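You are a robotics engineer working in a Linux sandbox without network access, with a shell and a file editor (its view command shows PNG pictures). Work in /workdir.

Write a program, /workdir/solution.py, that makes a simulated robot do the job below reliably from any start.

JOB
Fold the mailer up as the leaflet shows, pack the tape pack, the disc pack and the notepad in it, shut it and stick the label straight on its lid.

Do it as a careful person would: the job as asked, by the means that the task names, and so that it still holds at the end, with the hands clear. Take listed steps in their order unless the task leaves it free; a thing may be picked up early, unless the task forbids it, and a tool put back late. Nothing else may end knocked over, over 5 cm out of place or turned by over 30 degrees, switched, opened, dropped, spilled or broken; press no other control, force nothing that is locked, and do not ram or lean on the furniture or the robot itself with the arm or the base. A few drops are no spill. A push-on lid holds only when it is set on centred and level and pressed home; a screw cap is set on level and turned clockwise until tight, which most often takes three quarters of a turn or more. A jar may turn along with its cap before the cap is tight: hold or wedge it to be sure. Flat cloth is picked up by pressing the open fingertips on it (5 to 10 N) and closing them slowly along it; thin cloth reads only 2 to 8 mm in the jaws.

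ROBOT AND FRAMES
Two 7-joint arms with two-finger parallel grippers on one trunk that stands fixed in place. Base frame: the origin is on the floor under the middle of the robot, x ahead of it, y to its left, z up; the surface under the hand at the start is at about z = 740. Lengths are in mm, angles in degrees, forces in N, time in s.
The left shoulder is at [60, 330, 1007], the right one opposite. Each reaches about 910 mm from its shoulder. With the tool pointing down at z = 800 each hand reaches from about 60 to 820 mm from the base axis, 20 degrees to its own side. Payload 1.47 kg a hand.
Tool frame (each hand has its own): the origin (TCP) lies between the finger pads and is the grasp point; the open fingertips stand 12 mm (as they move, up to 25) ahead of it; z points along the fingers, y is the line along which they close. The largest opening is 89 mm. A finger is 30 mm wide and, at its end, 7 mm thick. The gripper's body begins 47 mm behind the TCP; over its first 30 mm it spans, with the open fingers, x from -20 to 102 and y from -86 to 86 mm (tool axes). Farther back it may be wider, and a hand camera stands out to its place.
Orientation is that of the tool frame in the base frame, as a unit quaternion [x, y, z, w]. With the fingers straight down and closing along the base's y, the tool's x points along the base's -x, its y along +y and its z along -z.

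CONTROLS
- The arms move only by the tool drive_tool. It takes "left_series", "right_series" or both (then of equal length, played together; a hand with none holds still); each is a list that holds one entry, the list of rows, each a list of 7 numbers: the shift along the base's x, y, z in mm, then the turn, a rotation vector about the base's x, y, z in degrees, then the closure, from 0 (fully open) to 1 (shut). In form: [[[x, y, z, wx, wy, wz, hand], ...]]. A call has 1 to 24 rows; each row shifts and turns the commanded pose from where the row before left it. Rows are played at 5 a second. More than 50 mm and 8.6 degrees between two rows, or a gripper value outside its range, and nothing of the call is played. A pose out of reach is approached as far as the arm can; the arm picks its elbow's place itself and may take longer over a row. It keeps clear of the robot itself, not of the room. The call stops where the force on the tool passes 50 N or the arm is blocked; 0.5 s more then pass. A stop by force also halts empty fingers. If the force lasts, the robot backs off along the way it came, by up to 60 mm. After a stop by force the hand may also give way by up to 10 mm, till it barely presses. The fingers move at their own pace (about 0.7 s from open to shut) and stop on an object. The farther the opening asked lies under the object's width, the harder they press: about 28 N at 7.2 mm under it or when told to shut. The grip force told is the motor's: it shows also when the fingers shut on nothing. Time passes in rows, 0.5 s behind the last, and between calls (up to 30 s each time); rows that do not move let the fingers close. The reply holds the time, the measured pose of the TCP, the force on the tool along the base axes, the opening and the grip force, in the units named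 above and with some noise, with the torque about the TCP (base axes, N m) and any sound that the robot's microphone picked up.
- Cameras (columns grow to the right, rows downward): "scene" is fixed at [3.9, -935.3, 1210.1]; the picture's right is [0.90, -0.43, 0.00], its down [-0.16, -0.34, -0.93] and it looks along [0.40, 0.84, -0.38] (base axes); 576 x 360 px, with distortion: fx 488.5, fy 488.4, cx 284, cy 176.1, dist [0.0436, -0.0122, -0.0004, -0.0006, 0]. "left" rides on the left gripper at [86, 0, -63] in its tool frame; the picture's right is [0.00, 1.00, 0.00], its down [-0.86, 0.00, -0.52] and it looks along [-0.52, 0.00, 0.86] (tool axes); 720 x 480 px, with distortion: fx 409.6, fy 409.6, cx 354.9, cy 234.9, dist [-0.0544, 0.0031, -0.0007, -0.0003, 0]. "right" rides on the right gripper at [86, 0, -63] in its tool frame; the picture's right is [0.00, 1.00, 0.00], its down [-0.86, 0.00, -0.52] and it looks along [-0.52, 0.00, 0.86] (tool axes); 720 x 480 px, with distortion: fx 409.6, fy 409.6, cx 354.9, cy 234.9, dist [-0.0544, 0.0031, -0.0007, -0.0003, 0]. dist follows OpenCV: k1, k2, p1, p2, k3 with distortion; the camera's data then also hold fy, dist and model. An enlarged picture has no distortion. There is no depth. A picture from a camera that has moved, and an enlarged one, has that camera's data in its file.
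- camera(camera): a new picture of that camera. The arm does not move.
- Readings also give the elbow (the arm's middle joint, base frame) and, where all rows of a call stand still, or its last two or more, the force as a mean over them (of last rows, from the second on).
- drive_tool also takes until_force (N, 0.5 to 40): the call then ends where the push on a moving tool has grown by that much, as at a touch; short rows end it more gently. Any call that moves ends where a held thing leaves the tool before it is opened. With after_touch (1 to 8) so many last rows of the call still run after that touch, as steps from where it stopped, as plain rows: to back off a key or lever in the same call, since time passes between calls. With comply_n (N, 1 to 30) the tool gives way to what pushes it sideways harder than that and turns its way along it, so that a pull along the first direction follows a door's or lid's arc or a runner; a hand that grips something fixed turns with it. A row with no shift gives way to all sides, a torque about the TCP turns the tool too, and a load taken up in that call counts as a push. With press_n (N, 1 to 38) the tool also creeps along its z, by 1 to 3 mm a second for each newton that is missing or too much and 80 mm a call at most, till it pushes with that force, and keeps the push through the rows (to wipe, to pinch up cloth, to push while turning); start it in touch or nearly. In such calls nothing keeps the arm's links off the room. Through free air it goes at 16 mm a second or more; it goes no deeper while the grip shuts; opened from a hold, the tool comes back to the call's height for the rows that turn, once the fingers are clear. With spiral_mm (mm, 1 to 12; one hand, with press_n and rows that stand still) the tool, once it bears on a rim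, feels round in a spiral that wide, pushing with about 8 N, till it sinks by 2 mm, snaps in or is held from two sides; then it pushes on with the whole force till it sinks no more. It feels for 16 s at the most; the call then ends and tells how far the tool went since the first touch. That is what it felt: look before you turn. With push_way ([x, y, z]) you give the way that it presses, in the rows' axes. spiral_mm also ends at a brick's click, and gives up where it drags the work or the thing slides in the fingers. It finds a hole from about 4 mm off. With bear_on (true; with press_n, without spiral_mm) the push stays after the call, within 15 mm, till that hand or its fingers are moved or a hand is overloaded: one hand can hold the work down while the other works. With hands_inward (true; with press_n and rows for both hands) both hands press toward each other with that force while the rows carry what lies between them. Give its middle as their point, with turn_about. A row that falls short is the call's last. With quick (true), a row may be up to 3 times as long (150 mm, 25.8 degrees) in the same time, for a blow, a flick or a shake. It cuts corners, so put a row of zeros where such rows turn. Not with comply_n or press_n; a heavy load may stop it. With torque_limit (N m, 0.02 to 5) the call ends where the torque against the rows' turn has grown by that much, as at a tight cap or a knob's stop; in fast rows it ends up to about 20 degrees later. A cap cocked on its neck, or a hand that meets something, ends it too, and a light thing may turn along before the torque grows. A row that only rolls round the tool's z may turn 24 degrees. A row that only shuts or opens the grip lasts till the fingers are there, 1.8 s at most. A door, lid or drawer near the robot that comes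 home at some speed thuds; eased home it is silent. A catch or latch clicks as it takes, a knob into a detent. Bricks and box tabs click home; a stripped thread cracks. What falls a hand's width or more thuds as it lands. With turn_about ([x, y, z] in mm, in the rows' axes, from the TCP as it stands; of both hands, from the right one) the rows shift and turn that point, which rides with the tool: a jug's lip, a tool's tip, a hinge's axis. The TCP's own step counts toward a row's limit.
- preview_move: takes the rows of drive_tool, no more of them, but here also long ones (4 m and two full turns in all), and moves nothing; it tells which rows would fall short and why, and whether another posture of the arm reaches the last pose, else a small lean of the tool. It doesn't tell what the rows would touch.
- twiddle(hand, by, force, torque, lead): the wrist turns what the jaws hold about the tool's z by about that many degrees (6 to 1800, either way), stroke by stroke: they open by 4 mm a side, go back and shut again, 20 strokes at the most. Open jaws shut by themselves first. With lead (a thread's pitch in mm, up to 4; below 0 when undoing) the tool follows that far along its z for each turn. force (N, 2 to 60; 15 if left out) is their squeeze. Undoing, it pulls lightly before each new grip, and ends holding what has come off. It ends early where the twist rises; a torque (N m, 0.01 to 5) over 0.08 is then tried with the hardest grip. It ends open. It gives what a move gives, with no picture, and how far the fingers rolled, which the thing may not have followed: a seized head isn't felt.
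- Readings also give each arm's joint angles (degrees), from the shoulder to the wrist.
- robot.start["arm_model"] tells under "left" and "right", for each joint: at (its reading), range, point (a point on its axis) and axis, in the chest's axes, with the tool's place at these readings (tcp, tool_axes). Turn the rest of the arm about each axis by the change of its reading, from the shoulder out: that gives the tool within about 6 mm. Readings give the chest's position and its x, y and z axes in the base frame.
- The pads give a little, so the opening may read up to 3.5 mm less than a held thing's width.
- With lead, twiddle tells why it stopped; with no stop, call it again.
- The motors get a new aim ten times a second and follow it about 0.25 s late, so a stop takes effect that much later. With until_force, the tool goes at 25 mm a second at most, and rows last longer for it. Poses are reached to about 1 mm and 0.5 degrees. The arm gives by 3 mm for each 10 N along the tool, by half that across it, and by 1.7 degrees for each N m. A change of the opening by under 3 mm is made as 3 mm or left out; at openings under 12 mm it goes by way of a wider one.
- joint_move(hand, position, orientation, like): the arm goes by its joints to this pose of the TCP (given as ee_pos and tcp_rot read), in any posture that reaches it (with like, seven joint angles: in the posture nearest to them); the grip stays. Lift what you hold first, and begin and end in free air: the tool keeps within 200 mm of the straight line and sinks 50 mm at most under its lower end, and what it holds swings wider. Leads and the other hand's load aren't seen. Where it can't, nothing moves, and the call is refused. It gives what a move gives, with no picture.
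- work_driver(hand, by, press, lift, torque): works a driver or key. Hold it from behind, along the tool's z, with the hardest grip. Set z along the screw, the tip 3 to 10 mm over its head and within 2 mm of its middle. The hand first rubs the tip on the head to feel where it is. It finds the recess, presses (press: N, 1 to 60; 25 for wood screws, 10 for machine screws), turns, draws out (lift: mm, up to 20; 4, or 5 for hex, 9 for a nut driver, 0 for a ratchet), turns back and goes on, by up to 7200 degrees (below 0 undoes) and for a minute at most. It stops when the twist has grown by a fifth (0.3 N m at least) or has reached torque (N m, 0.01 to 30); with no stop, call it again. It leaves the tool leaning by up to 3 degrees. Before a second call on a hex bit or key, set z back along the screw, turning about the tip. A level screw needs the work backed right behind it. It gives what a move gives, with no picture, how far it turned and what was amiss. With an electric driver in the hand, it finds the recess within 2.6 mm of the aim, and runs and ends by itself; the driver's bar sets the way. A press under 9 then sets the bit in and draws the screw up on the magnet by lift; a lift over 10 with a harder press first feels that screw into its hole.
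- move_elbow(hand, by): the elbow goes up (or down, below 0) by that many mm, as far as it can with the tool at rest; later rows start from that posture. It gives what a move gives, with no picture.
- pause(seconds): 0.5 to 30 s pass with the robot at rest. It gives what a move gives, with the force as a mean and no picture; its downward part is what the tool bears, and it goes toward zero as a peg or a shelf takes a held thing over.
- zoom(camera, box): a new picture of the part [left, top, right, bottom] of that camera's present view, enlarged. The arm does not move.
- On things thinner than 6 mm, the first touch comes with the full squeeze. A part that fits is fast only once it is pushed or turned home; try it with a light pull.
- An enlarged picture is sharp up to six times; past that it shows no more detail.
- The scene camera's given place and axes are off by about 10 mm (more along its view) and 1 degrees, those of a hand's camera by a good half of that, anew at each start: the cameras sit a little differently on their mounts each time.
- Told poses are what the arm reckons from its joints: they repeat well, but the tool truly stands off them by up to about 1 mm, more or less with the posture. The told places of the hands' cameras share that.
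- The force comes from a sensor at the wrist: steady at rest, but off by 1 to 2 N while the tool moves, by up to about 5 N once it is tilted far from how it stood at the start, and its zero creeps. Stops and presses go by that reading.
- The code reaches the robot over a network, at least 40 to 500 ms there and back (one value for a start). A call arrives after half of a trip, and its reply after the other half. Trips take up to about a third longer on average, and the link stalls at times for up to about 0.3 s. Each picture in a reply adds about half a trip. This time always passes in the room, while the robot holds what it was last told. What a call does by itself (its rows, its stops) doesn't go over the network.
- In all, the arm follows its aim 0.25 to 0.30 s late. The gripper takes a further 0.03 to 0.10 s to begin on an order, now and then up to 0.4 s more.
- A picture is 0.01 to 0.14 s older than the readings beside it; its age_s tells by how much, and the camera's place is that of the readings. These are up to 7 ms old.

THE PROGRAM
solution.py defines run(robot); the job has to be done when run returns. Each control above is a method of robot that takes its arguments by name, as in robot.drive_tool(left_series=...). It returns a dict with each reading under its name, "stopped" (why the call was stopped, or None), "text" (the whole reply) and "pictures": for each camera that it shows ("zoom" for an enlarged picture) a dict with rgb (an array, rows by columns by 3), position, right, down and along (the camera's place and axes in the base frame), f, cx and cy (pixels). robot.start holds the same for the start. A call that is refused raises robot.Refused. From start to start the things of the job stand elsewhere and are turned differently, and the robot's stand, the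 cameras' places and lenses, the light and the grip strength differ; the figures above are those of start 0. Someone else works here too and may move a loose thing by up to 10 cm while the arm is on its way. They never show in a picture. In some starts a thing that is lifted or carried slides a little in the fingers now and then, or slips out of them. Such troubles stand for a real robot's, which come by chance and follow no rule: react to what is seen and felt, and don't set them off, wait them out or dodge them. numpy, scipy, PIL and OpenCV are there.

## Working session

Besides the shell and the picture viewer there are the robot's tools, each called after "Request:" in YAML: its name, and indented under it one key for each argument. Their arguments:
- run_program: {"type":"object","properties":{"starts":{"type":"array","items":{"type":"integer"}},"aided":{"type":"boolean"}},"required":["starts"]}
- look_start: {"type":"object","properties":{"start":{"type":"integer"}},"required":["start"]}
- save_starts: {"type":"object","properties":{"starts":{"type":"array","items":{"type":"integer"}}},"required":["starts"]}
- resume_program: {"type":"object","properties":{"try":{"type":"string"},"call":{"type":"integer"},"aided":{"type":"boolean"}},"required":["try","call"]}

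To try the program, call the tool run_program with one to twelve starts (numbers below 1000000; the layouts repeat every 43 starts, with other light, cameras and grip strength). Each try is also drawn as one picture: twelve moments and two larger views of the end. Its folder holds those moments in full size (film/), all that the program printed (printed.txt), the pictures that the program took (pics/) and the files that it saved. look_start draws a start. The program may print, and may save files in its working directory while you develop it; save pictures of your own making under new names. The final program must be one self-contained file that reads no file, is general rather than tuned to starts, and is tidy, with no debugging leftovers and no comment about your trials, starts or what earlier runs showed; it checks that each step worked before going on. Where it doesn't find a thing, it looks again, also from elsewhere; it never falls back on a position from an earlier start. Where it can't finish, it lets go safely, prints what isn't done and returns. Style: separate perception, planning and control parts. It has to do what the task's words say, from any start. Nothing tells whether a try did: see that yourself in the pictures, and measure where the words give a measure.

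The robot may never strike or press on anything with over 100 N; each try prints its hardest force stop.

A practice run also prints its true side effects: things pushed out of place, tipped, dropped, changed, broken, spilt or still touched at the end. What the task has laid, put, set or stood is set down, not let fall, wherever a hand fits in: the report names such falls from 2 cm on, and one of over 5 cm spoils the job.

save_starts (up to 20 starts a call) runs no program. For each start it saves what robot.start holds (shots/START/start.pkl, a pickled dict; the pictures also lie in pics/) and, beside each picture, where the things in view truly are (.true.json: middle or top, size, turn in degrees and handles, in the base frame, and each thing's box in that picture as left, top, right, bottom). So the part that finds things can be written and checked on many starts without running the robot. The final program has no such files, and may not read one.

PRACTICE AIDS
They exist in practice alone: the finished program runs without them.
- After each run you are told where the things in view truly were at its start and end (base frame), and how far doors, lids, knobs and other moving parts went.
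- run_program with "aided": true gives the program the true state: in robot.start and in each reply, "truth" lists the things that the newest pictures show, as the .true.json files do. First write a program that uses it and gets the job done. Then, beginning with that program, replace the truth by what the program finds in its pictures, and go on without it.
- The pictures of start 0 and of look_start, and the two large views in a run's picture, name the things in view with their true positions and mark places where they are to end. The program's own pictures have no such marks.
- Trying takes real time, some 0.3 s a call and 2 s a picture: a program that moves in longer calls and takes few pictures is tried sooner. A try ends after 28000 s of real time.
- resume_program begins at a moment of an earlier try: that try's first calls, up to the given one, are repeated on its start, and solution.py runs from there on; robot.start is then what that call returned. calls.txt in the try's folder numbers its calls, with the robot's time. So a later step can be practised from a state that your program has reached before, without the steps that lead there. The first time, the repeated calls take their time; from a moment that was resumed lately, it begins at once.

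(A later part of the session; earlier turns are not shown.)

Request:
run_program:
  starts: [0]
  aided: true

```text
start 0: the program ran to its end; ended at 9 s after 14 calls; force stops 0; side effects: none; picture: runs/004_start0/film.png
truly, at the start (base frame, mm): mailer middle [384.0, -91.0, 741.0], turned -123.0 degrees; tape pack middle [273.0, 282.0, 756.0], turned -84.0 degrees; mailer inside top [388.0, -93.0, 743.0], turned -123.0 degrees; disc pack middle [373.0, 288.0, 756.0], turned -91.0 degrees; notepad middle [473.0, 293.0, 756.0], turned -82.0 degrees; label middle [271.0, -452.0, 815.0], turned -115.0 degrees; mailer back wall middle [467.0, -144.0, 741.0], turned to -0.0 degrees (shut 90.0, open 0.0); mailer left inner wall middle [503.0, 93.0, 741.0], turned to 0.0 degrees (shut 90.0, open 0.0); mailer left front ear middle [372.0, 68.0, 741.0], turned to -0.0 degrees (shut 90.0, open 0.0); mailer left wall top middle [482.0, 60.0, 741.0], turned to 0.0 degrees (shut 90.0, open 0.0); goods board middle [373.0, 288.0, 744.0], turned -87.0 degrees; mailer left outer wall middle [460.0, 26.0, 741.0], turned to 0.0 degrees (shut 90.0, open 0.0); mailer left back ear middle [535.0, -36.0, 741.0], turned to 0.0 degrees (shut 90.0, open 0.0); mailer lid middle [548.0, -197.0, 741.0], turned to -0.0 degrees (shut 90.0, open 0.0); mailer right back ear middle [397.0, -251.0, 741.0], turned to 0.0 degrees (shut 90.0, open 0.0); mailer right outer wall middle [309.0, -209.0, 741.0], turned to 0.0 degrees (shut 90.0, open 0.0)
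truly, at the end (base frame, mm): mailer middle [384.0, -91.0, 741.0], turned -123.0 degrees; tape pack middle [273.0, 282.0, 756.0], turned -84.0 degrees; mailer inside top [388.0, -93.0, 743.0], turned -123.0 degrees; disc pack middle [373.0, 288.0, 756.0], turned -91.0 degrees; notepad middle [473.0, 293.0, 756.0], turned -82.0 degrees; label middle [271.0, -452.0, 815.0], turned -115.0 degrees; mailer left lid wing middle [613.0, -96.0, 741.0], turned to 0.0 degrees (shut 90.0, open 0.0); mailer lid middle [548.0, -197.0, 741.0], turned to -0.0 degrees (shut 90.0, open 0.0); mailer back wall middle [467.0, -144.0, 741.0], turned to -0.0 degrees (shut 90.0, open 0.0); mailer left back ear middle [535.0, -36.0, 741.0], turned to 0.0 degrees (shut 90.0, open 0.0); mailer tuck flap middle [626.0, -247.0, 741.0], turned to -0.0 degrees (shut 90.0, open 0.0); goods board middle [373.0, 288.0, 744.0], turned -87.0 degrees; mailer right lid wing middle [483.0, -297.0, 741.0], turned to 0.0 degrees (shut 90.0, open 0.0); mailer left outer wall middle [460.0, 26.0, 741.0], turned to 0.0 degrees (shut 90.0, open 0.0); mailer leaflet middle [839.0, -84.0, 873.0], turned -87.0 degrees; mailer right back ear middle [397.0, -251.0, 741.0], turned to 0.0 degrees (shut 90.0, open 0.0)
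truly, parts that move: mailer back wall turns from 90 (shut) to 0 (open) degrees: -0 at the start, -0 to -0 on the way, -0 at the end; mailer left inner wall turns from 90 (shut) to 0 (open) degrees: 0 at the start, 0 to 0 on the way, 0 at the end; mailer left front ear turns from 90 (shut) to 0 (open) degrees: -0 at the start, -0 to -0 on the way, -0 at the end; mailer left wall top turns from 90 (shut) to 0 (open) degrees: 0 at the start, 0 to 0 on the way, 0 at the end; mailer left outer wall turns from 90 (shut) to 0 (open) degrees: 0 at the start, 0 to 0 on the way, 0 at the end; mailer left back ear turns from 90 (shut) to 0 (open) degrees: 0 at the start, 0 to 0 on the way, 0 at the end; mailer lid turns from 90 (shut) to 0 (open) degrees: -0 at the start, -0 to -0 on the way, -0 at the end; mailer right back ear turns from 90 (shut) to 0 (open) degrees: 0 at the start, 0 to 0 on the way, 0 at the end
wall', 'centre': [309.0, -209.0, 741.0], 'moves': 'turns', 'axis': [-0.84, 0.54, 0.0], 'pivot': [329.0, -178.0, 741.0], 'now': 0.0, 'shut_open': [90.0, 0.0]}
time: 2.2
left_ee_pos: [400.4, 398.9, 1050.0]
left_tcp_rot: [0.001, 1.0, -0.001, -0.001]
left_wrist_force: [0.3, -0.2, 0.4]
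left_torque: [0.04, 0.05, 0.0]
left_grip_width: 88.8
left_grasp_force: 0.0
left_joint angles: [44.0, -37.2, -41.3, 126.6, -23.5, 83.8, -168.2]
left_elbow: [-20.9, 456.0, 1264.1]
right_ee_pos: [446.4, -121.9, 1045.6]
right_tcp_rot: [0.0, 1.0, 0.0, 0.0]
right_wrist_force: [0.3, 0.2, 0.4]
right_torque: [-0.03, 0.04, 0.0]
right_grip_width: 88.8
right_grasp_force: 0.0
right_joint angles: [42.8, -8.1, -13.5, 112.6, -2.0, 75.3, -150.1]
right_elbow: [75.1, -332.9, 1304.2]
chest position: [0.1, 0.0, 1007.0]
chest axes: [[1.0, 0.0, 0.0], [0.0, 1.0, 0.0], [0.0, 0.0, 1.0]]
time: 5.1
left_ee_pos: [400.4, 398.9, 1050.0]
left_tcp_rot: [0.001, 1.0, -0.001, -0.001]
left_wrist_force: [0.4, -0.5, 0.1]
left_torque: [0.08, 0.06, 0.0]
left_grip_width: 88.8
left_grasp_force: 0.1
left_joint angles: [44.0, -37.2, -41.3, 126.6, -23.5, 83.7, -168.2]
left_elbow: [-20.9, 456.0, 1264.1]
right_ee_pos: [430.2, -110.2, 1100.0]
right_tcp_rot: [0.001, 0.963, 0.001, -0.268]
right_wrist_force: [-0.1, -0.1, 0.1]
right_torque: [0.0, -0.02, 0.0]
right_grip_width: 88.8
right_grasp_force: 0.1
right_joint angles: [-13.3, 21.9, 48.4, 74.7, 2.0, 116.0, -142.7]
right_elbow: [206.9, -323.9, 1266.1]
chest position: [0.1, 0.0, 1007.0]
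chest axes: [[1.0, 0.0, 0.0], [0.0, 1.0, 0.0], [0.0, 0.0, 1.0]]
{'position': array([ 389.1, -110.2, 1198.8]), 'right': array([0.0019, 1.    , 0.0019]), 'down': array([ 1.    , -0.0018,  0.0018]), 'along': array([ 0.0018,  0.0019, -1.    ]), 'f': 761.9, 'cx': -9.5, 'cy': -8.9, 'age_s': 0.017} (482, 720, 3)
time: 8.4
left_ee_pos: [400.5, 398.7, 1049.9]
left_tcp_rot: [0.001, 1.0, -0.001, -0.001]
left_wrist_force: [0.3, -0.4, 0.1]
left_torque: [0.06, 0.05, 0.0]
left_grip_width: 88.8
left_grasp_force: 0.0
left_joint angles: [44.1, -37.2, -41.3, 126.6, -23.5, 83.7, -168.2]
left_elbow: [-20.9, 456.0, 1264.1]
right_ee_pos: [560.4, -130.9, 1019.9]
right_tcp_rot: [-0.001, 0.966, -0.001, 0.259]
right_wrist_force: [0.2, 0.1, 0.5]
right_torque: [-0.02, 0.06, -0.01]
right_grip_width: 88.8
right_grasp_force: 0.1
right_joint angles: [52.4, -6.4, -26.7, 124.5, -26.4, 36.4, -136.9]
right_elbow: [86.8, -333.1, 1303.0]
chest position: [0.1, 0.0, 1007.0]
chest axes: [[1.0, 0.0, 0.0], [0.0, 1.0, 0.0], [0.0, 0.0, 1.0]]
```

```bash
cd /workdir; ls -R runs/004_start0; head -c 1500 runs/004_start0/printed.txt; cat runs/004_start0/calls.txt
```

```text
runs/004_start0:
calls.txt
film
film.png
pics
printed.txt
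solution.py
top.pkl

runs/004_start0/film:
00_0s.png
01_0s.png
02_0s.png
03_5s.png
04_5s.png
05_5s.png
06_5s.png
07_5s.png
08_5s.png
09_9s.png
10_9s.png
11_9s.png

runs/004_start0/pics:
000_left.json
000_left.png
000_right.json
000_right.png
000_scene.json
000_scene.png
004_right.json
004_right.png
005_zoom.json
005_zoom.png
006_zoom.json
006_zoom.png
007_zoom.json
007_zoom.png
008_zoom.json
008_zoom.png
010_right.json
010_right.png
011_zoom.json
011_zoom.png
012_zoom.json
012_zoom.png
013_zoom.json
013_zoom.png
014_zoom.json
014_zoom.png
015_zoom.json
015_zoom.png
/workdir/runs/004_start0 ['.link', 'solution.py', 'printed.txt', 'pics']
['Refused', 'start']
{'name': 'mailer', 'centre': [384.0, -91.0, 741.0], 'size': [206.0, 123.0, 3.0], 'yaw': -123.0, 'tilt': 0, 'foot_top_z': [740.0, 743.0]}
{'name': 'tape pack', 'centre': [273.0, 282.0, 756.0], 'size': [110.0, 45.0, 17.0], 'yaw': -84.0, 'tilt': 0, 'foot_top_z': [748.0, 765.0]}
{'name': 'mailer inside', 'top': [388.0, -93.0, 743.0], 'size': [162.0, 96.0], 'yaw': -123.0}
{'name': 'disc pack', 'centre': [373.0, 288.0, 756.0], 'size': [90.0, 50.0, 16.0], 'yaw': -91.0, 'tilt': 0, 'foot_top_z': [748.0, 764.0]}
{'name': 'notepad', 'centre': [473.0, 293.0, 756.0], 'size': [75.0, 52.0, 17.0], 'yaw': -82.0, 'tilt': 0, 'foot_top_z': [748.0, 765.0]}
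{'name': 'label', 'centre': [271.0, -452.0, 815.0], 'size': [100.0, 92.0, 0.0], 'yaw': -115.0, 'tilt': 0, 'foot_top_z': [814.0, 816.0]}
{'name': 'mailer back wall', 'centre': [467.0, -144.0, 741.0], 'moves': 'turns', 'axis': [-0.54, -0.84, 0.0], 'pivot': [436.0, -125.0, 741.0], 'now': -0.0, 'shut_open': [90.0, 0.0]}
{'name': 'mailer left inner wall', 'centre': [503.0, 93.0, 741.0], 'handles': [[518.0, 117.0, 741.0]], 'moves': 'turns', 'axis': [0.84, -0.54, 0.0], 'pivot': [484.0, 63.0, 741.0], 'now': 0.0, 'shut_open': [90.0, 0.0]}
{'name': 'mailer left front ear', 'centre': [372.0, 68.0, 741.0], 'handles': [[387.0, 85.0, 741.0]], 'moves': 'turns', 'axis': [0.84, -0.54, 0.0], 'pivot': [355.0, 46.0, 741.0], 'now': -0.0, 'shut_open': [90.0, 0.0]}
{'name': 1 2.2 s joint_move
2 5.1 s joint_move
3 5.2 s camera
4 5.4 s zoom
5 5.5 s zoom
6 5.7 s zoom
7 5.9 s zoom
8 8.4 s joint_move
9 8.5 s camera
10 8.7 s zoom
11 8.8 s zoom
12 9.0 s zoom
13 9.2 s zoom
14 9.4 s zoom
```

View /workdir/runs/004_start0/pics/004_right.png

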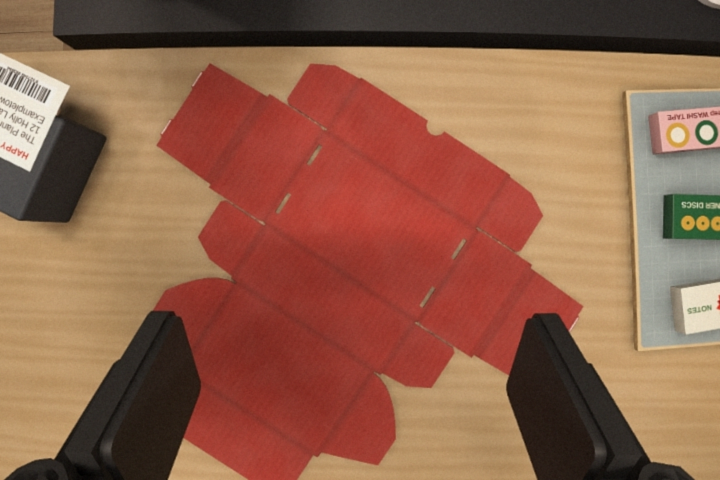

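View /workdir/runs/004_start0/pics/010_right.png

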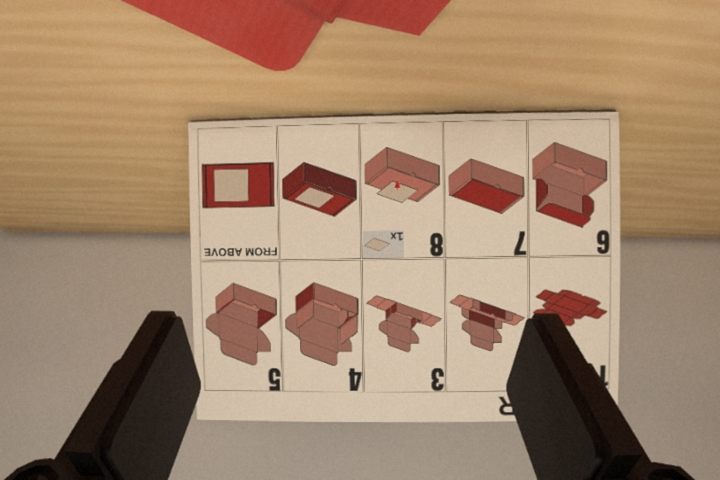

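View /workdir/runs/004_start0/pics/015_zoom.png

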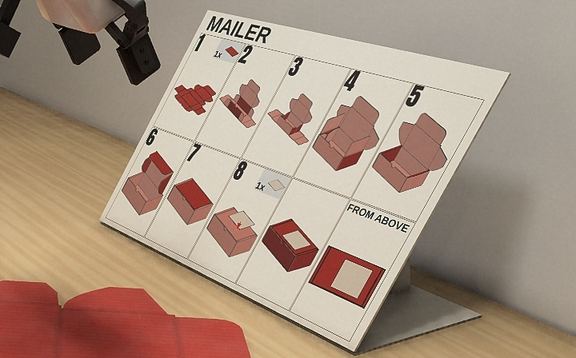

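View /workdir/runs/004_start0/film.png

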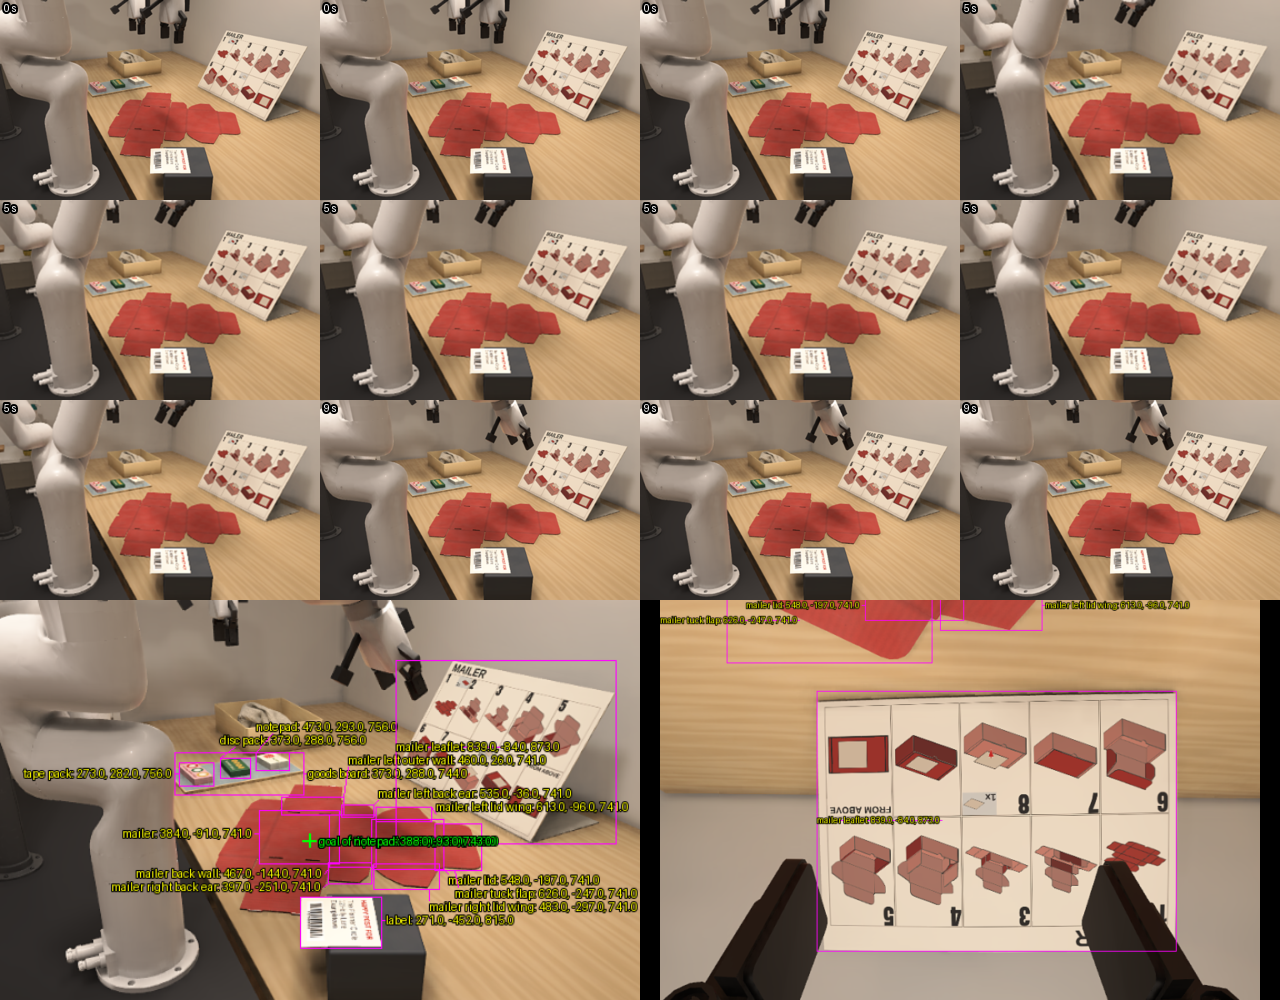

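```bash
cd /workdir; python3 -c "
import cv2,numpy as np
p='runs/004_start0/pics/0%d_zoom.png'
a=[cv2.imread(p%i) for i in (11,12,13,14)]
print([x.shape for x in a])
a=[cv2.resize(x,(720,480)) for x in a]
m=np.vstack([np.hstack(a[:2]),np.hstack(a[2:])])[::-1,::-1]
cv2.imwrite('v/leaf.png',cv2.resize(m,None,fx=1.3,fy=1.3,interpolation=cv2.INTER_CUBIC))
"
```

```text
[(482, 720, 3), (482, 720, 3), (482, 720, 3), (482, 720, 3)]
```

View /workdir/v/leaf.png

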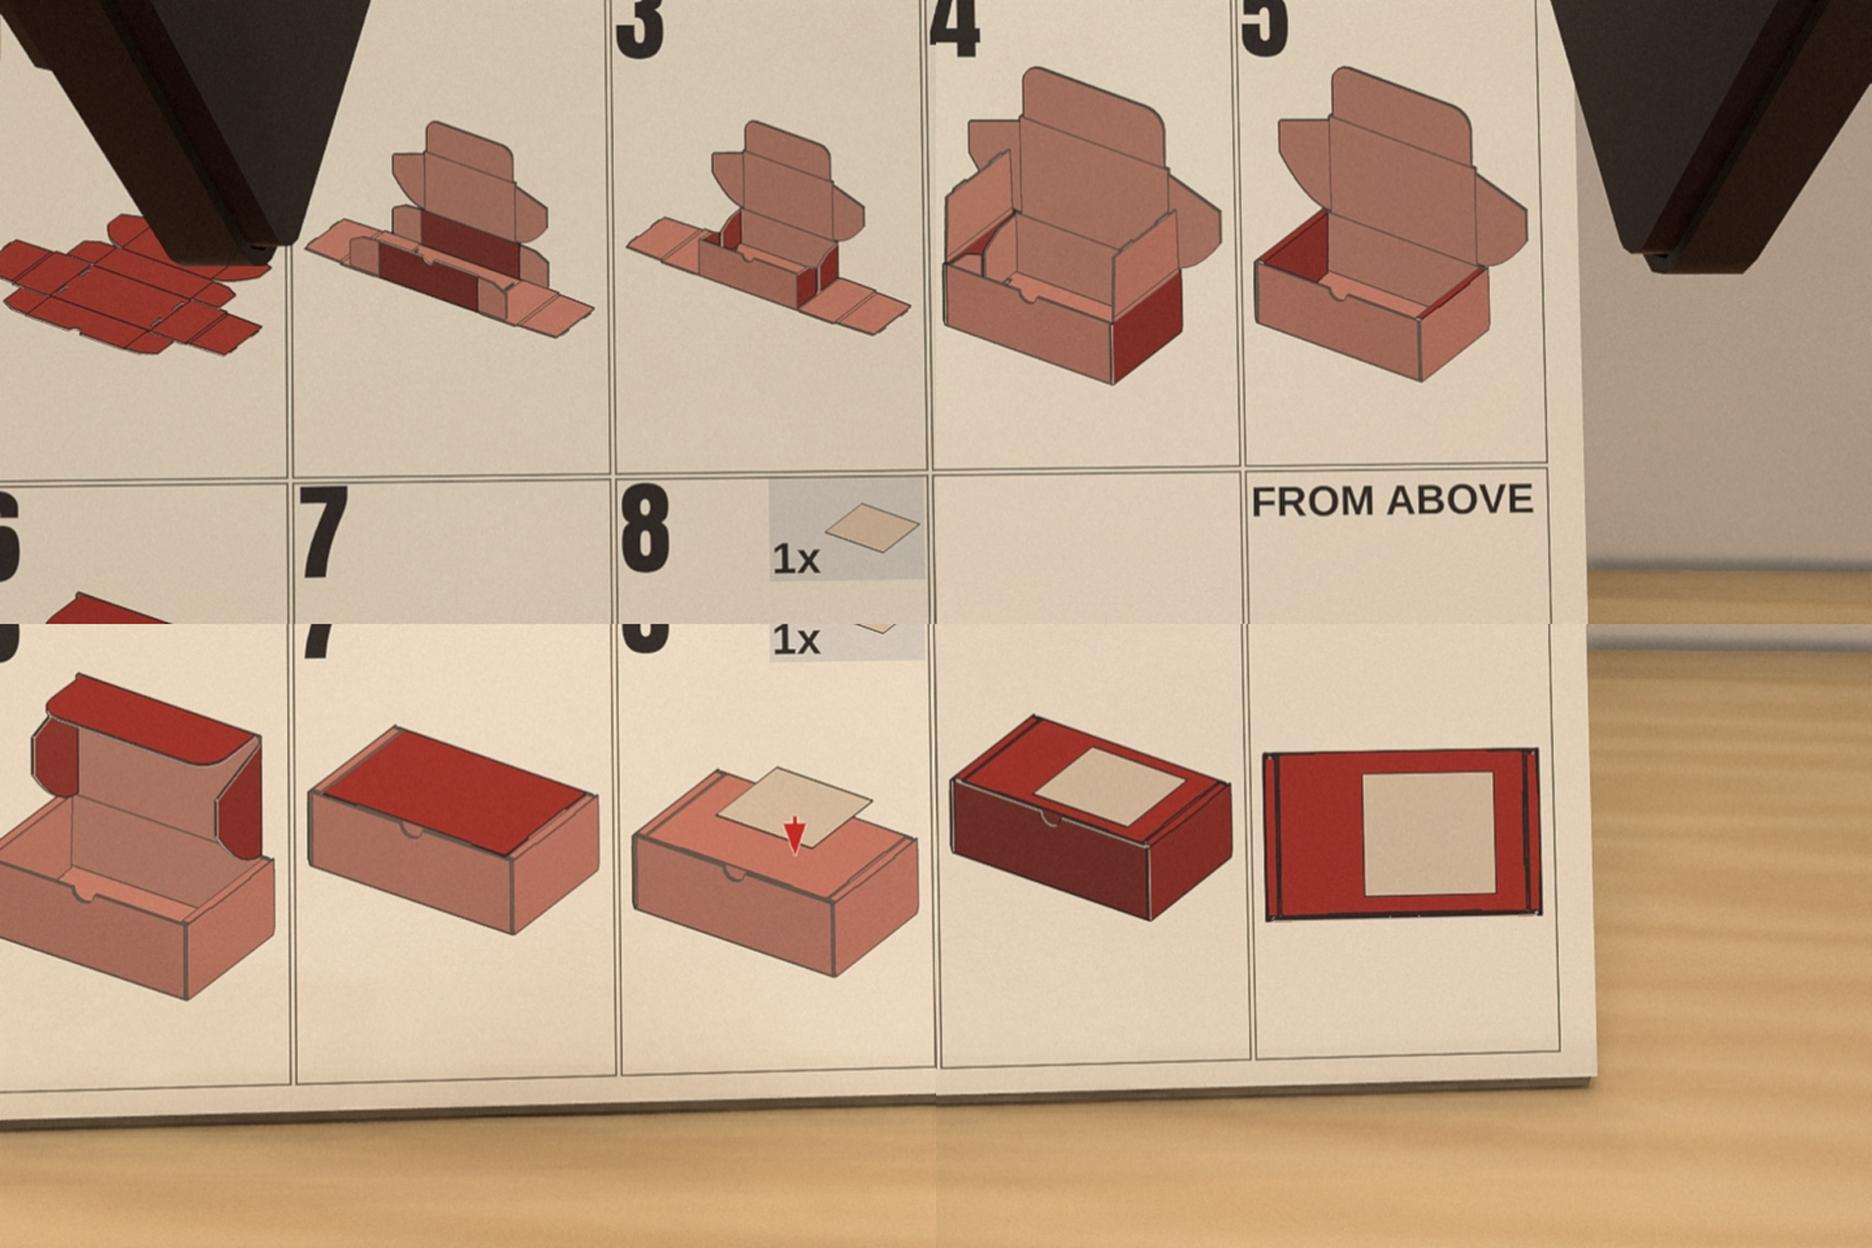

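```bash
cd /workdir; cat > dev/geo.py <<'EOF'
import json,numpy as np,collections
acc=collections.defaultdict(list)
for s in range(43):
    T={}
    for c in ['scene','left','right']:
        for t in json.load(open(f'shots/{s}/pics/000_{c}.true.json'))['things']: T[t['name']]=t
    m=T['mailer']; a=np.radians(m['yaw']+90); R=np.array([[np.cos(a),np.sin(a)],[-np.sin(a),np.cos(a)]]); o=np.array(m['centre'][:2])
    for n,t in T.items():
        if n.startswith('mailer') and n!='mailer leaflet':
            for k in ['centre','pivot','top']:
                if k in t: acc[n,k].append(list(R@(np.array(t[k][:2])-o))+[t[k][2]])
            for h in t.get('handles',[]): acc[n,'handle'].append(list(R@(np.array(h[:2])-o))+[h[2]])
    if 'mailer leaflet' in T: print(s,T['mailer leaflet'])
    acc['names',''].extend([n for n in T])
print(set(acc.pop(('names',''))))
for k in sorted(acc): print(k,len(acc[k]),np.mean(acc[k],0).round(1),np.std(acc[k],0).round(1))
EOF
python3 dev/geo.py
cat > dev/rect.py <<'EOF'
import json,numpy as np,cv2
def load(p):
    d=json.load(open(p+'.json')); d['rgb']=cv2.imread(p+'.png'); return d
def proj(c,P):
    d=P-np.array(c['position']); x=d@np.array(c['right']); y=d@np.array(c['down']); z=d@np.array(c['along'])
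    x=x/z;y=y/z
    if 'dist' in c:
        k1,k2,p1,p2,k3=c['dist']; r=x*x+y*y; f=1+k1*r+k2*r*r+k3*r**3
        x,y=x*f+2*p1*x*y+p2*(r+2*x*x), y*f+p1*(r+2*y*y)+2*p2*x*y
    return np.stack([c['cx']+c['f']*x,c['cy']+c.get('fy',c['f'])*y],-1)
if __name__=='__main__':
    o=np.array([384,-91.]);a=np.radians(-33)
    ex=np.array([np.cos(a),np.sin(a),0]);ey=np.array([-np.sin(a),np.cos(a),0])
    k=3
    Y,X=np.meshgrid(np.arange(260,-260,-1/k),np.arange(340,-160,-1/k))
    P=np.array([*o,743])+X[...,None]*ex+Y[...,None]*ey
    out=np.zeros(X.shape+(3,),np.uint8)
    for n in ['004_right','005_zoom','006_zoom','007_zoom','008_zoom']:
        c=load('runs/004_start0/pics/'+n); uv=proj(c,P).astype(np.float32)
        im=cv2.remap(c['rgb'],uv[...,0],uv[...,1],cv2.INTER_CUBIC)
        m=(uv[...,0]>1)&(uv[...,0]<718)&(uv[...,1]>1)&(uv[...,1]<478)
        out[m]=im[m]
    for v in range(-250,260,50):
        cv2.line(out,((260-v)*k,0),((260-v)*k,2000),(255,255,0),1); cv2.putText(out,str(v),((260-v)*k+2,15),0,.5,(255,255,255))
    for v in range(-150,340,50):
        cv2.line(out,(0,(340-v)*k),(2000,(340-v)*k),(255,255,0),1); cv2.putText(out,str(v),(2,(340-v)*k-2),0,.5,(255,255,255))
    cv2.imwrite('v/rect.png',out)
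EOF
python3 dev/rect.py
```

```text
{'mailer left wall top', 'label', 'label feeder', 'mailer left lid wing', 'disc pack', 'mailer right front ear', 'mailer tuck flap', 'mailer right inner wall', 'tape pack', 'mailer', 'mailer left inner wall', 'mailer left outer wall', 'mailer lid', 'mailer left front ear', 'goods board', 'mailer back wall', 'sponge', 'mailer left back ear', 'mailer right wall top', 'mailer right back ear', 'mailer front wall', 'mailer inside', 'notepad', 'mailer right lid wing', 'cream t-shirt', 'mailer right outer wall'}
('mailer', 'centre') 43 [  0.   0. 741.] [0. 0. 0.]
('mailer back wall', 'centre') 32 [ 98.1  -0.  741. ] [0.4 0.7 0. ]
('mailer back wall', 'pivot') 32 [ 61.5   0.  741. ] [0.4 0.5 0. ]
('mailer front wall', 'centre') 26 [-97.9   0.  741. ] [0.4 0.6 0. ]
('mailer front wall', 'pivot') 26 [-61.6  -0.  741. ] [0.4 0.5 0. ]
('mailer inside', 'top') 43 [  4.  -0. 743.] [0.4 0.5 0. ]
('mailer left back ear', 'centre') 20 [ 96.9 127.6 741. ] [0.6 0.8 0. ]
('mailer left back ear', 'handle') 20 [ 92.9 149.3 741. ] [0.8 0.6 0. ]
('mailer left back ear', 'pivot') 20 [ 99. 100. 741.] [0.6 0.7 0. ]
('mailer left front ear', 'centre') 19 [-96.7 127.5 741. ] [1.  0.7 0. ]
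('mailer left front ear', 'handle') 19 [-92.8 149.4 741. ] [1.  0.7 0. ]
('mailer left front ear', 'pivot') 19 [-98.7  99.9 741. ] [0.8 0.7 0. ]
('mailer left inner wall', 'centre') 26 [4.000e-01 2.191e+02 7.410e+02] [1.1 0.3 0. ]
('mailer left inner wall', 'handle') 26 [3.000e-01 2.473e+02 7.410e+02] [1.3 0.5 0. ]
('mailer left inner wall', 'pivot') 26 [4.000e-01 1.831e+02 7.410e+02] [0.9 0.5 0. ]
('mailer left lid wing', 'centre') 16 [194.6 119.6 741. ] [0.6 1.1 0. ]
('mailer left lid wing', 'handle') 16 [206.4 148.2 741. ] [0.7 1.1 0. ]
('mailer left lid wing', 'pivot') 16 [192.8  92.1 741. ] [0.6 0.9 0. ]
('mailer left outer wall', 'centre') 23 [1.000e-01 1.399e+02 7.410e+02] [0.8 0.4 0. ]
('mailer left outer wall', 'pivot') 23 [1.000e-01 1.033e+02 7.410e+02] [0.7 0.4 0. ]
('mailer left wall top', 'centre') 23 [3.000e-01 1.798e+02 7.410e+02] [1.  0.3 0. ]
('mailer left wall top', 'pivot') 23 [2.000e-01 1.762e+02 7.410e+02] [1.  0.5 0. ]
('mailer lid', 'centre') 17 [1.947e+02 2.000e-01 7.410e+02] [0.4 1.  0. ]
('mailer lid', 'pivot') 17 [1.347e+02 2.000e-01 7.410e+02] [0.4 0.9 0. ]
('mailer right back ear', 'centre') 33 [  96.9 -127.5  741. ] [0.7 0.6 0. ]
('mailer right back ear', 'handle') 33 [  93.  -149.2  741. ] [0.8 0.5 0. ]
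('mailer right back ear', 'pivot') 33 [ 98.9 -99.8 741. ] [0.6 0.6 0. ]
('mailer right front ear', 'centre') 28 [ -96.7 -127.6  741. ] [0.6 0.6 0. ]
('mailer right front ear', 'handle') 28 [ -93.  -149.4  741. ] [0.8 0.7 0. ]
('mailer right front ear', 'pivot') 28 [-98.9 -99.9 741. ] [0.6 0.7 0. ]
('mailer right inner wall', 'centre') 23 [ 2.000e-01 -2.191e+02  7.410e+02] [1.1 0.3 0. ]
('mailer right inner wall', 'handle') 23 [ 1.000e-01 -2.474e+02  7.410e+02] [1.3 0.4 0. ]
('mailer right inner wall', 'pivot') 23 [ 1.00e-01 -1.83e+02  7.41e+02] [1.  0.4 0. ]
('mailer right lid wing', 'centre') 18 [ 194.7 -119.3  741. ] [0.6 0.9 0. ]
('mailer right lid wing', 'handle') 18 [ 206.7 -147.9  741. ] [0.8 1.  0. ]
('mailer right lid wing', 'pivot') 18 [193.  -91.9 741. ] [0.6 0.9 0. ]
('mailer right outer wall', 'centre') 42 [   0.  -140.1  741. ] [0.9 0.4 0. ]
('mailer right outer wall', 'pivot') 42 [ 1.000e-01 -1.033e+02  7.410e+02] [0.6 0.4 0. ]
('mailer right wall top', 'centre') 35 [ 1.000e-01 -1.798e+02  7.410e+02] [0.9 0.5 0. ]
('mailer right wall top', 'pivot') 35 [ 1.000e-01 -1.763e+02  7.410e+02] [1.  0.3 0. ]
('mailer tuck flap', 'centre') 6 [287.3   0.8 741. ] [0.2 0.9 0. ]
('mailer tuck flap', 'handle') 6 [312.4   0.9 741. ] [0.4 1.  0. ]
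('mailer tuck flap', 'pivot') 6 [2.54e+02 7.00e-01 7.41e+02] [0.2 0.9 0. ]
```

View /workdir/v/rect.png

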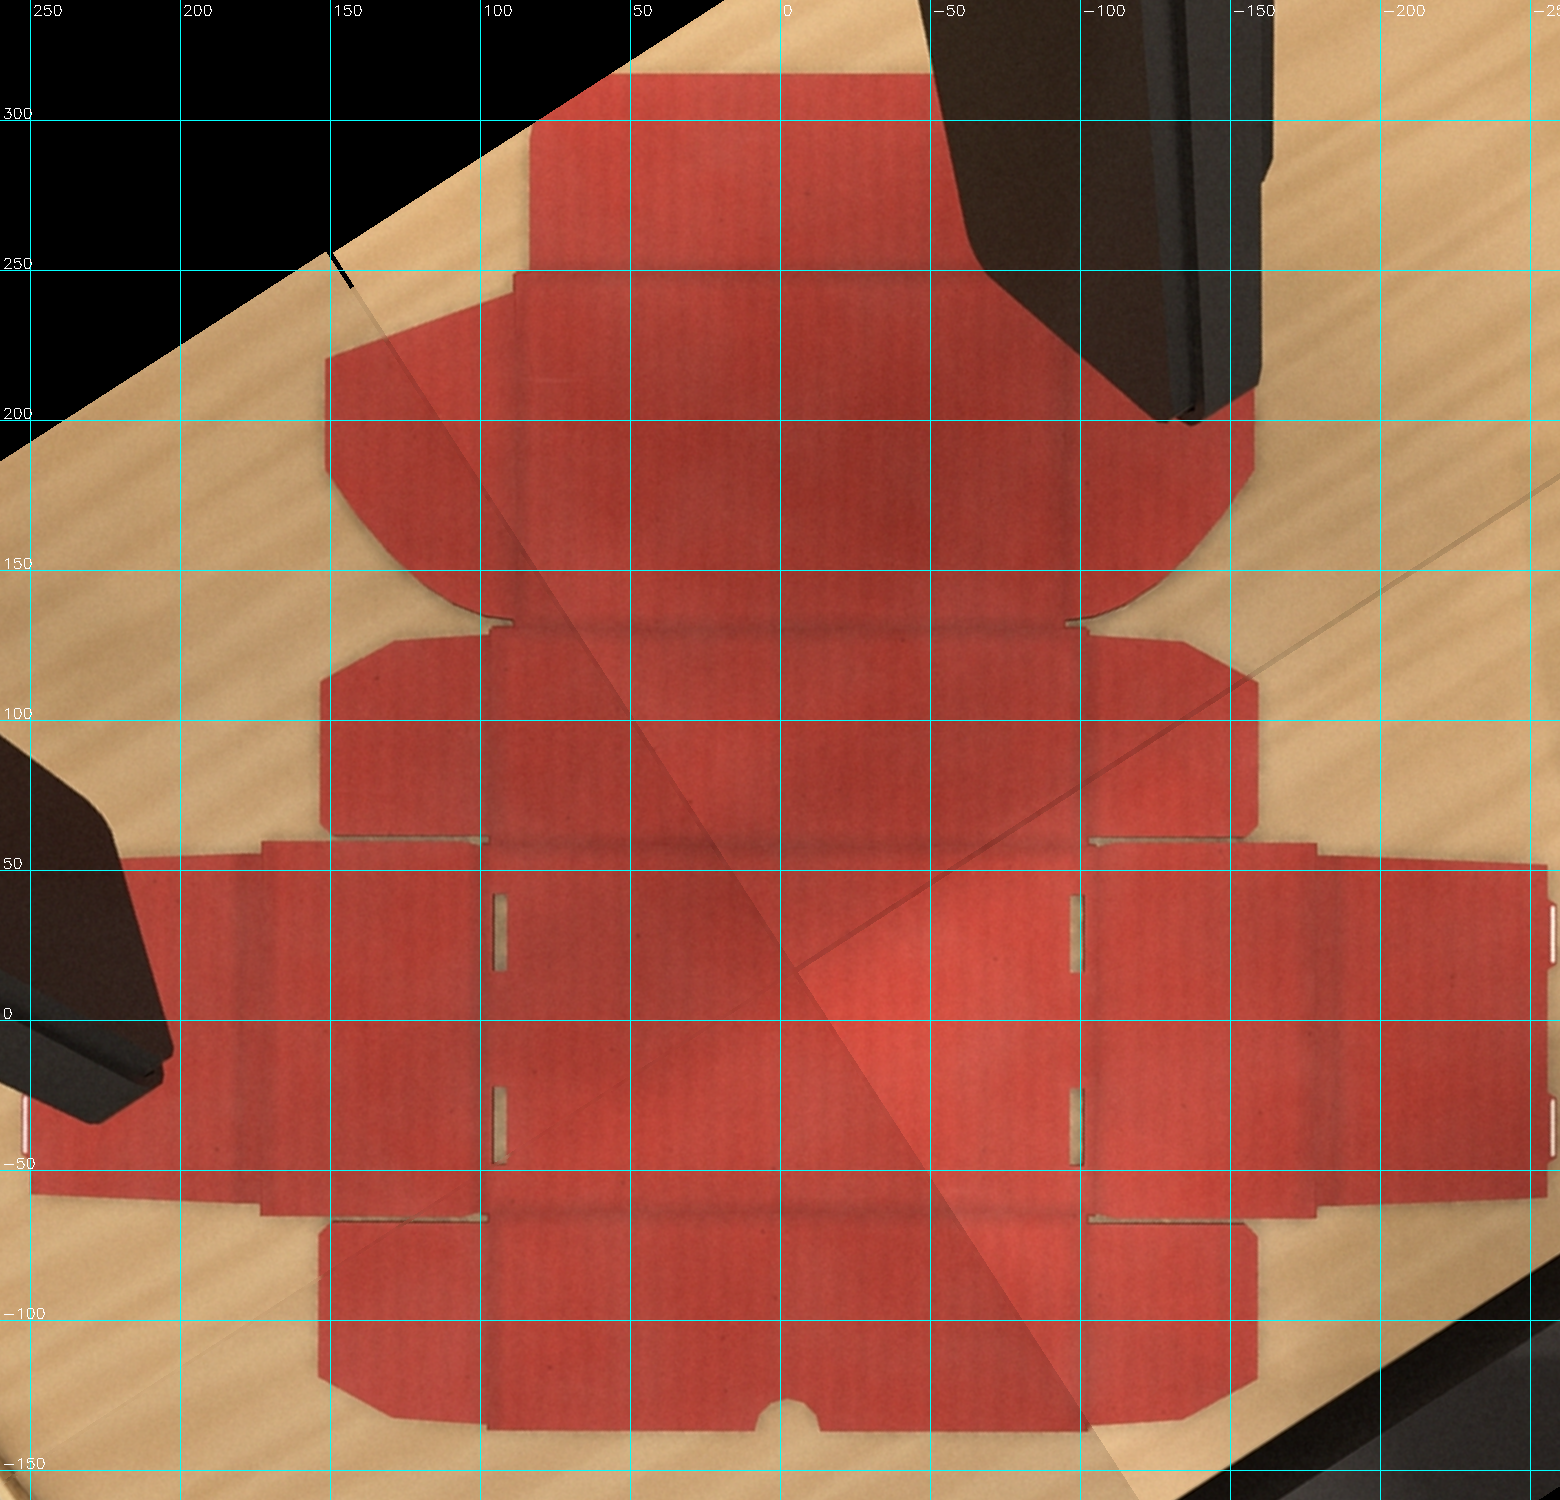

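```bash
cd /workdir; python3 -c "import matplotlib" ; python3 -c "import mujoco"; python3 -c "import numba"; python3 -c "import cv2,scipy,numpy;print(cv2.__version__,scipy.__version__,numpy.__version__)"; which gcc g++ cc
cat > dev/lib.py <<'EOF'
import numpy as np, pickle, json, cv2, time
from scipy.spatial.transform import Rotation as R, Slerp
np.set_printoptions(precision=1,suppress=True,linewidth=200)
DOWN=R.from_quat([0,1,0,0])
def Rx(a): return R.from_euler('x',a,degrees=True)
def Ry(a): return R.from_euler('y',a,degrees=True)
def Rz(a): return R.from_euler('z',a,degrees=True)
A=lambda *a: np.array(a,float)
class Bot:
    def __init__(s,robot):
        s.r=robot; s.last=robot.start; s.T={}
        s.g={h:float(np.clip(1-s.last[h+'_grip_width']/88.8,0,1)) for h in ('left','right')}
        s.note(s.last); s.n=0
    def note(s,r):
        if 'left_ee_pos' in r: s.last=r
        for t in r.get('truth',[]) or []: s.T[t['name']]=t
        return r
    def pos(s,h): return np.array(s.last[h+'_ee_pos'],float)
    def rot(s,h): return R.from_quat(s.last[h+'_tcp_rot'])
    def call(s,name,**k):
        s.n+=1
        return s.note(getattr(s.r,name)(**k))
    def jm(s,h,p,rot,**k):
        return s.call('joint_move',hand=h,position=[float(x) for x in p],orientation=[float(x) for x in rot.as_quat()],**k)
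    def rows(s,h,rows,**k):
        return s.call('drive_tool',**{h+'_series':[[[float(x) for x in r] for r in rows]]},**k)
EOF
cat > solution.py <<'EOF'
import sys; sys.path.insert(0,'/workdir/dev')
from lib import *
def run(robot):
    b=Bot(robot)
    t=time.time()
    r=b.rows('left',[[0,10,0,0,0,0,0]]*5); print(time.time()-t, r.keys(), r.get('pictures',{}).keys()); print(r['text'])
    print([x['name'] for x in r.get('truth',[])])
    # left hand posed for the right camera
    def snap(tag):
        r=b.call('camera',camera='right'); 
        pickle.dump((r,b.last),open(tag+'.pkl','wb'))
        z=b.call('zoom',camera='right',box=[200,40,520,300]); pickle.dump((z,b.last),open(tag+'z.pkl','wb'))
    b.jm('left',[450,250,1000],DOWN)
    # right camera looks along +y
    rot=Rz(90)*Ry(-58.8)*DOWN
    b.jm('right',[450,-130,1020],rot)
    for yaw in (0,90):
        b.jm('left',[450,250,1000],Rz(-yaw)*DOWN)
        for g in (0,0.5,1):
            r=b.rows('left',[[0,0,0,0,0,0,g]]*4); print(g,r['left_grip_width'],r['left_ee_pos'])
            snap(f'g{yaw}_{g}')
    b.jm('left',[620,180,850],DOWN)
    for g in (1,0.9,0.75,0.5,0.25,0):
        r=b.rows('left',[[0,0,0,0,0,0,g]]*4)
        z=b.pos('left')[2]
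        b.rows('left',[[0,0,(775-z)/3,0,0,0,g]]*3)
        t=time.time()
        r=b.rows('left',[[0,0,-1.5,0,0,0,g]]*20,until_force=3); print(time.time()-t,g,r['left_grip_width'],r['left_ee_pos'],r['left_wrist_force'],r['stopped'])
        r=b.rows('left',[[0,0,0,0,0,0,g]]*3); print(r['left_ee_pos'],r['left_wrist_force'])
        r=b.rows('left',[[0,0,-1,0,0,0,g]]*1); print(r['left_ee_pos'],r['left_wrist_force'])
        r=b.rows('left',[[0,0,-1,0,0,0,g]]*1); print(r['left_ee_pos'],r['left_wrist_force'])
        r=b.rows('left',[[0,0,10,0,0,0,g]]*2); print(r['left_ee_pos'],r['left_wrist_force'])
EOF
```

```text
4.12.0 1.16.1 2.3.5
Traceback (most recent call last):
  File "<string>", line 1, in <module>
    import matplotlib
ModuleNotFoundError: No module named 'matplotlib'
Traceback (most recent call last):
  File "<string>", line 1, in <module>
    import numba
ModuleNotFoundError: No module named 'numba'
which: no gcc in (/usr/local/sbin:/usr/local/bin:/usr/sbin:/usr/bin:/sbin:/bin)
which: no g++ in (/usr/local/sbin:/usr/local/bin:/usr/sbin:/usr/bin:/sbin:/bin)
which: no cc in (/usr/local/sbin:/usr/local/bin:/usr/sbin:/usr/bin:/sbin:/bin)
```

Request:
run_program:
  starts: [0]
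  aided: true

```text
start 0: the program ran to its end; ended at 91 s after 66 calls; force stops 0; side effects: none; picture: runs/005_start0/film.png
truly, at the start (base frame, mm): mailer middle [384.0, -91.0, 741.0], turned -123.0 degrees; tape pack middle [273.0, 282.0, 756.0], turned -84.0 degrees; mailer inside top [388.0, -93.0, 743.0], turned -123.0 degrees; disc pack middle [373.0, 288.0, 756.0], turned -91.0 degrees; notepad middle [473.0, 293.0, 756.0], turned -82.0 degrees; label middle [271.0, -452.0, 815.0], turned -115.0 degrees; mailer back wall middle [467.0, -144.0, 741.0], turned to -0.0 degrees (shut 90.0, open 0.0); mailer left inner wall middle [503.0, 93.0, 741.0], turned to 0.0 degrees (shut 90.0, open 0.0); mailer left front ear middle [372.0, 68.0, 741.0], turned to -0.0 degrees (shut 90.0, open 0.0); mailer left wall top middle [482.0, 60.0, 741.0], turned to 0.0 degrees (shut 90.0, open 0.0); goods board middle [373.0, 288.0, 744.0], turned -87.0 degrees; mailer left outer wall middle [460.0, 26.0, 741.0], turned to 0.0 degrees (shut 90.0, open 0.0); mailer left back ear middle [535.0, -36.0, 741.0], turned to 0.0 degrees (shut 90.0, open 0.0); mailer lid middle [548.0, -197.0, 741.0], turned to -0.0 degrees (shut 90.0, open 0.0); mailer right back ear middle [397.0, -251.0, 741.0], turned to 0.0 degrees (shut 90.0, open 0.0); mailer right outer wall middle [309.0, -209.0, 741.0], turned to 0.0 degrees (shut 90.0, open 0.0)
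truly, at the end (base frame, mm): mailer middle [384.0, -91.0, 741.0], turned -123.0 degrees; tape pack middle [273.0, 282.0, 756.0], turned -84.0 degrees; mailer inside top [388.0, -93.0, 743.0], turned -123.0 degrees; disc pack middle [373.0, 288.0, 756.0], turned -91.0 degrees; notepad middle [473.0, 293.0, 756.0], turned -82.0 degrees; label middle [271.0, -452.0, 815.0], turned -115.0 degrees; mailer left inner wall middle [503.0, 93.0, 741.0], turned to 0.0 degrees (shut 90.0, open 0.0); mailer left wall top middle [482.0, 60.0, 741.0], turned to 0.0 degrees (shut 90.0, open 0.0); mailer left outer wall middle [460.0, 26.0, 741.0], turned to 0.0 degrees (shut 90.0, open 0.0); mailer left back ear middle [535.0, -36.0, 741.0], turned to 0.0 degrees (shut 90.0, open 0.0); goods board middle [373.0, 288.0, 744.0], turned -87.0 degrees; mailer left front ear middle [372.0, 68.0, 741.0], turned to -0.0 degrees (shut 90.0, open 0.0); mailer left lid wing middle [613.0, -96.0, 741.0], turned to 0.0 degrees (shut 90.0, open 0.0); mailer back wall middle [467.0, -144.0, 741.0], turned to -0.0 degrees (shut 90.0, open 0.0); mailer lid middle [548.0, -197.0, 741.0], turned to -0.0 degrees (shut 90.0, open 0.0); mailer right back ear middle [397.0, -251.0, 741.0], turned to 0.0 degrees (shut 90.0, open 0.0)
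truly, parts that move: mailer back wall turns from 90 (shut) to 0 (open) degrees: -0 at the start, -0 to -0 on the way, -0 at the end; mailer left inner wall turns from 90 (shut) to 0 (open) degrees: 0 at the start, 0 to 0 on the way, 0 at the end; mailer left front ear turns from 90 (shut) to 0 (open) degrees: -0 at the start, -0 to -0 on the way, -0 at the end; mailer left wall top turns from 90 (shut) to 0 (open) degrees: 0 at the start, 0 to 0 on the way, 0 at the end; mailer left outer wall turns from 90 (shut) to 0 (open) degrees: 0 at the start, 0 to 0 on the way, 0 at the end; mailer left back ear turns from 90 (shut) to 0 (open) degrees: 0 at the start, 0 to 0 on the way, 0 at the end; mailer lid turns from 90 (shut) to 0 (open) degrees: -0 at the start, -0 to -0 on the way, -0 at the end; mailer right back ear turns from 90 (shut) to 0 (open) degrees: 0 at the start, 0 to 0 on the way, 0 at the end
ailer right outer wall']
0 88.8 [450.0, 249.8, 1000.2]
0.5 44.8 [450.0, 249.8, 1000.2]
1 0.0 [450.0, 249.8, 1000.2]
0 88.8 [449.7, 249.9, 999.6]
0.5 44.0 [449.7, 249.9, 999.6]
1 0.0 [449.7, 249.9, 999.6]
3.0120437145233154 1 0.0 [620.2, 180.0, 764.7] [0.2, -0.2, 0.4] stopped in row 9 (left hand): the force on the tool changed by as much as was asked; the commanded pose now lies on the row's line, as far along as the tool got
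[620.2, 179.9, 764.7] [0.0, -0.2, 0.2]
[620.3, 179.9, 764.7] [-0.5, 0.2, 2.2]
[620.3, 179.9, 764.6] [-1.5, 0.5, 4.6]
[620.0, 180.3, 782.6] [0.6, 0.1, -0.2]
1.8353819847106934 0.9 8.4 [619.9, 179.3, 765.5] [0.0, -0.1, 0.1] stopped in row 8 (left hand): the force on the tool changed by as much as was asked; the commanded pose now lies on the row's line, as far along as the tool got
[619.9, 179.7, 765.4] [0.0, 0.1, 0.3]
[620.0, 179.6, 765.3] [-0.6, 0.3, 2.3]
[620.0, 179.6, 765.3] [-1.8, 0.7, 4.7]
[619.9, 180.1, 782.9] [0.3, 0.0, 0.0]
2.4637765884399414 0.75 22.0 [620.1, 180.1, 765.5] [0.0, -0.3, 0.8] stopped in row 9 (left hand): the force on the tool changed by as much as was asked; the commanded pose now lies on the row's line, as far along as the tool got
[620.2, 180.0, 765.5] [0.2, -0.2, 0.6]
[620.2, 180.0, 765.4] [-0.3, -0.3, 2.6]
[620.2, 179.9, 765.4] [-1.4, 0.2, 4.8]
[620.0, 180.2, 782.8] [0.2, -0.1, 0.2]
2.755354642868042 0.5 44.0 [620.1, 180.3, 764.1] [0.4, 0.0, 0.7] stopped in row 10 (left hand): the force on the tool changed by as much as was asked; the commanded pose now lies on the row's line, as far along as the tool got
[620.1, 180.3, 764.1] [0.4, -0.1, 0.4]
[620.2, 180.2, 764.1] [0.1, 0.1, 2.3]
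[620.2, 180.1, 764.0] [-1.1, 0.4, 4.7]
[619.7, 180.7, 781.6] [0.2, -0.1, 0.2]
3.3749911785125732 0.25 67.2 [619.8, 180.1, 759.8] [-0.1, -0.1, 0.7] stopped in row 13 (left hand): the force on the tool changed by as much as was asked; the commanded pose now lies on the row's line, as far along as the tool got
[619.8, 180.0, 759.8] [0.1, 0.0, 0.7]
[619.9, 179.9, 759.7] [-0.4, -0.1, 2.3]
[619.9, 179.9, 759.6] [-1.7, 0.3, 4.7]
[619.8, 180.8, 777.4] [0.3, 0.1, 0.1]
4.600415945053101 0 88.8 [620.3, 180.2, 752.5] [0.3, 0.0, 0.3] stopped in row 17 (left hand): the force on the tool changed by as much as was asked; the commanded pose now lies on the row's line, as far along as the tool got
[620.3, 180.2, 752.6] [0.2, 0.0, 0.2]
[620.4, 180.1, 752.4] [-0.3, 0.2, 2.1]
[620.4, 180.1, 752.4] [-1.4, 0.7, 4.4]
[619.2, 179.5, 770.3] [0.2, 0.0, -0.1]
```

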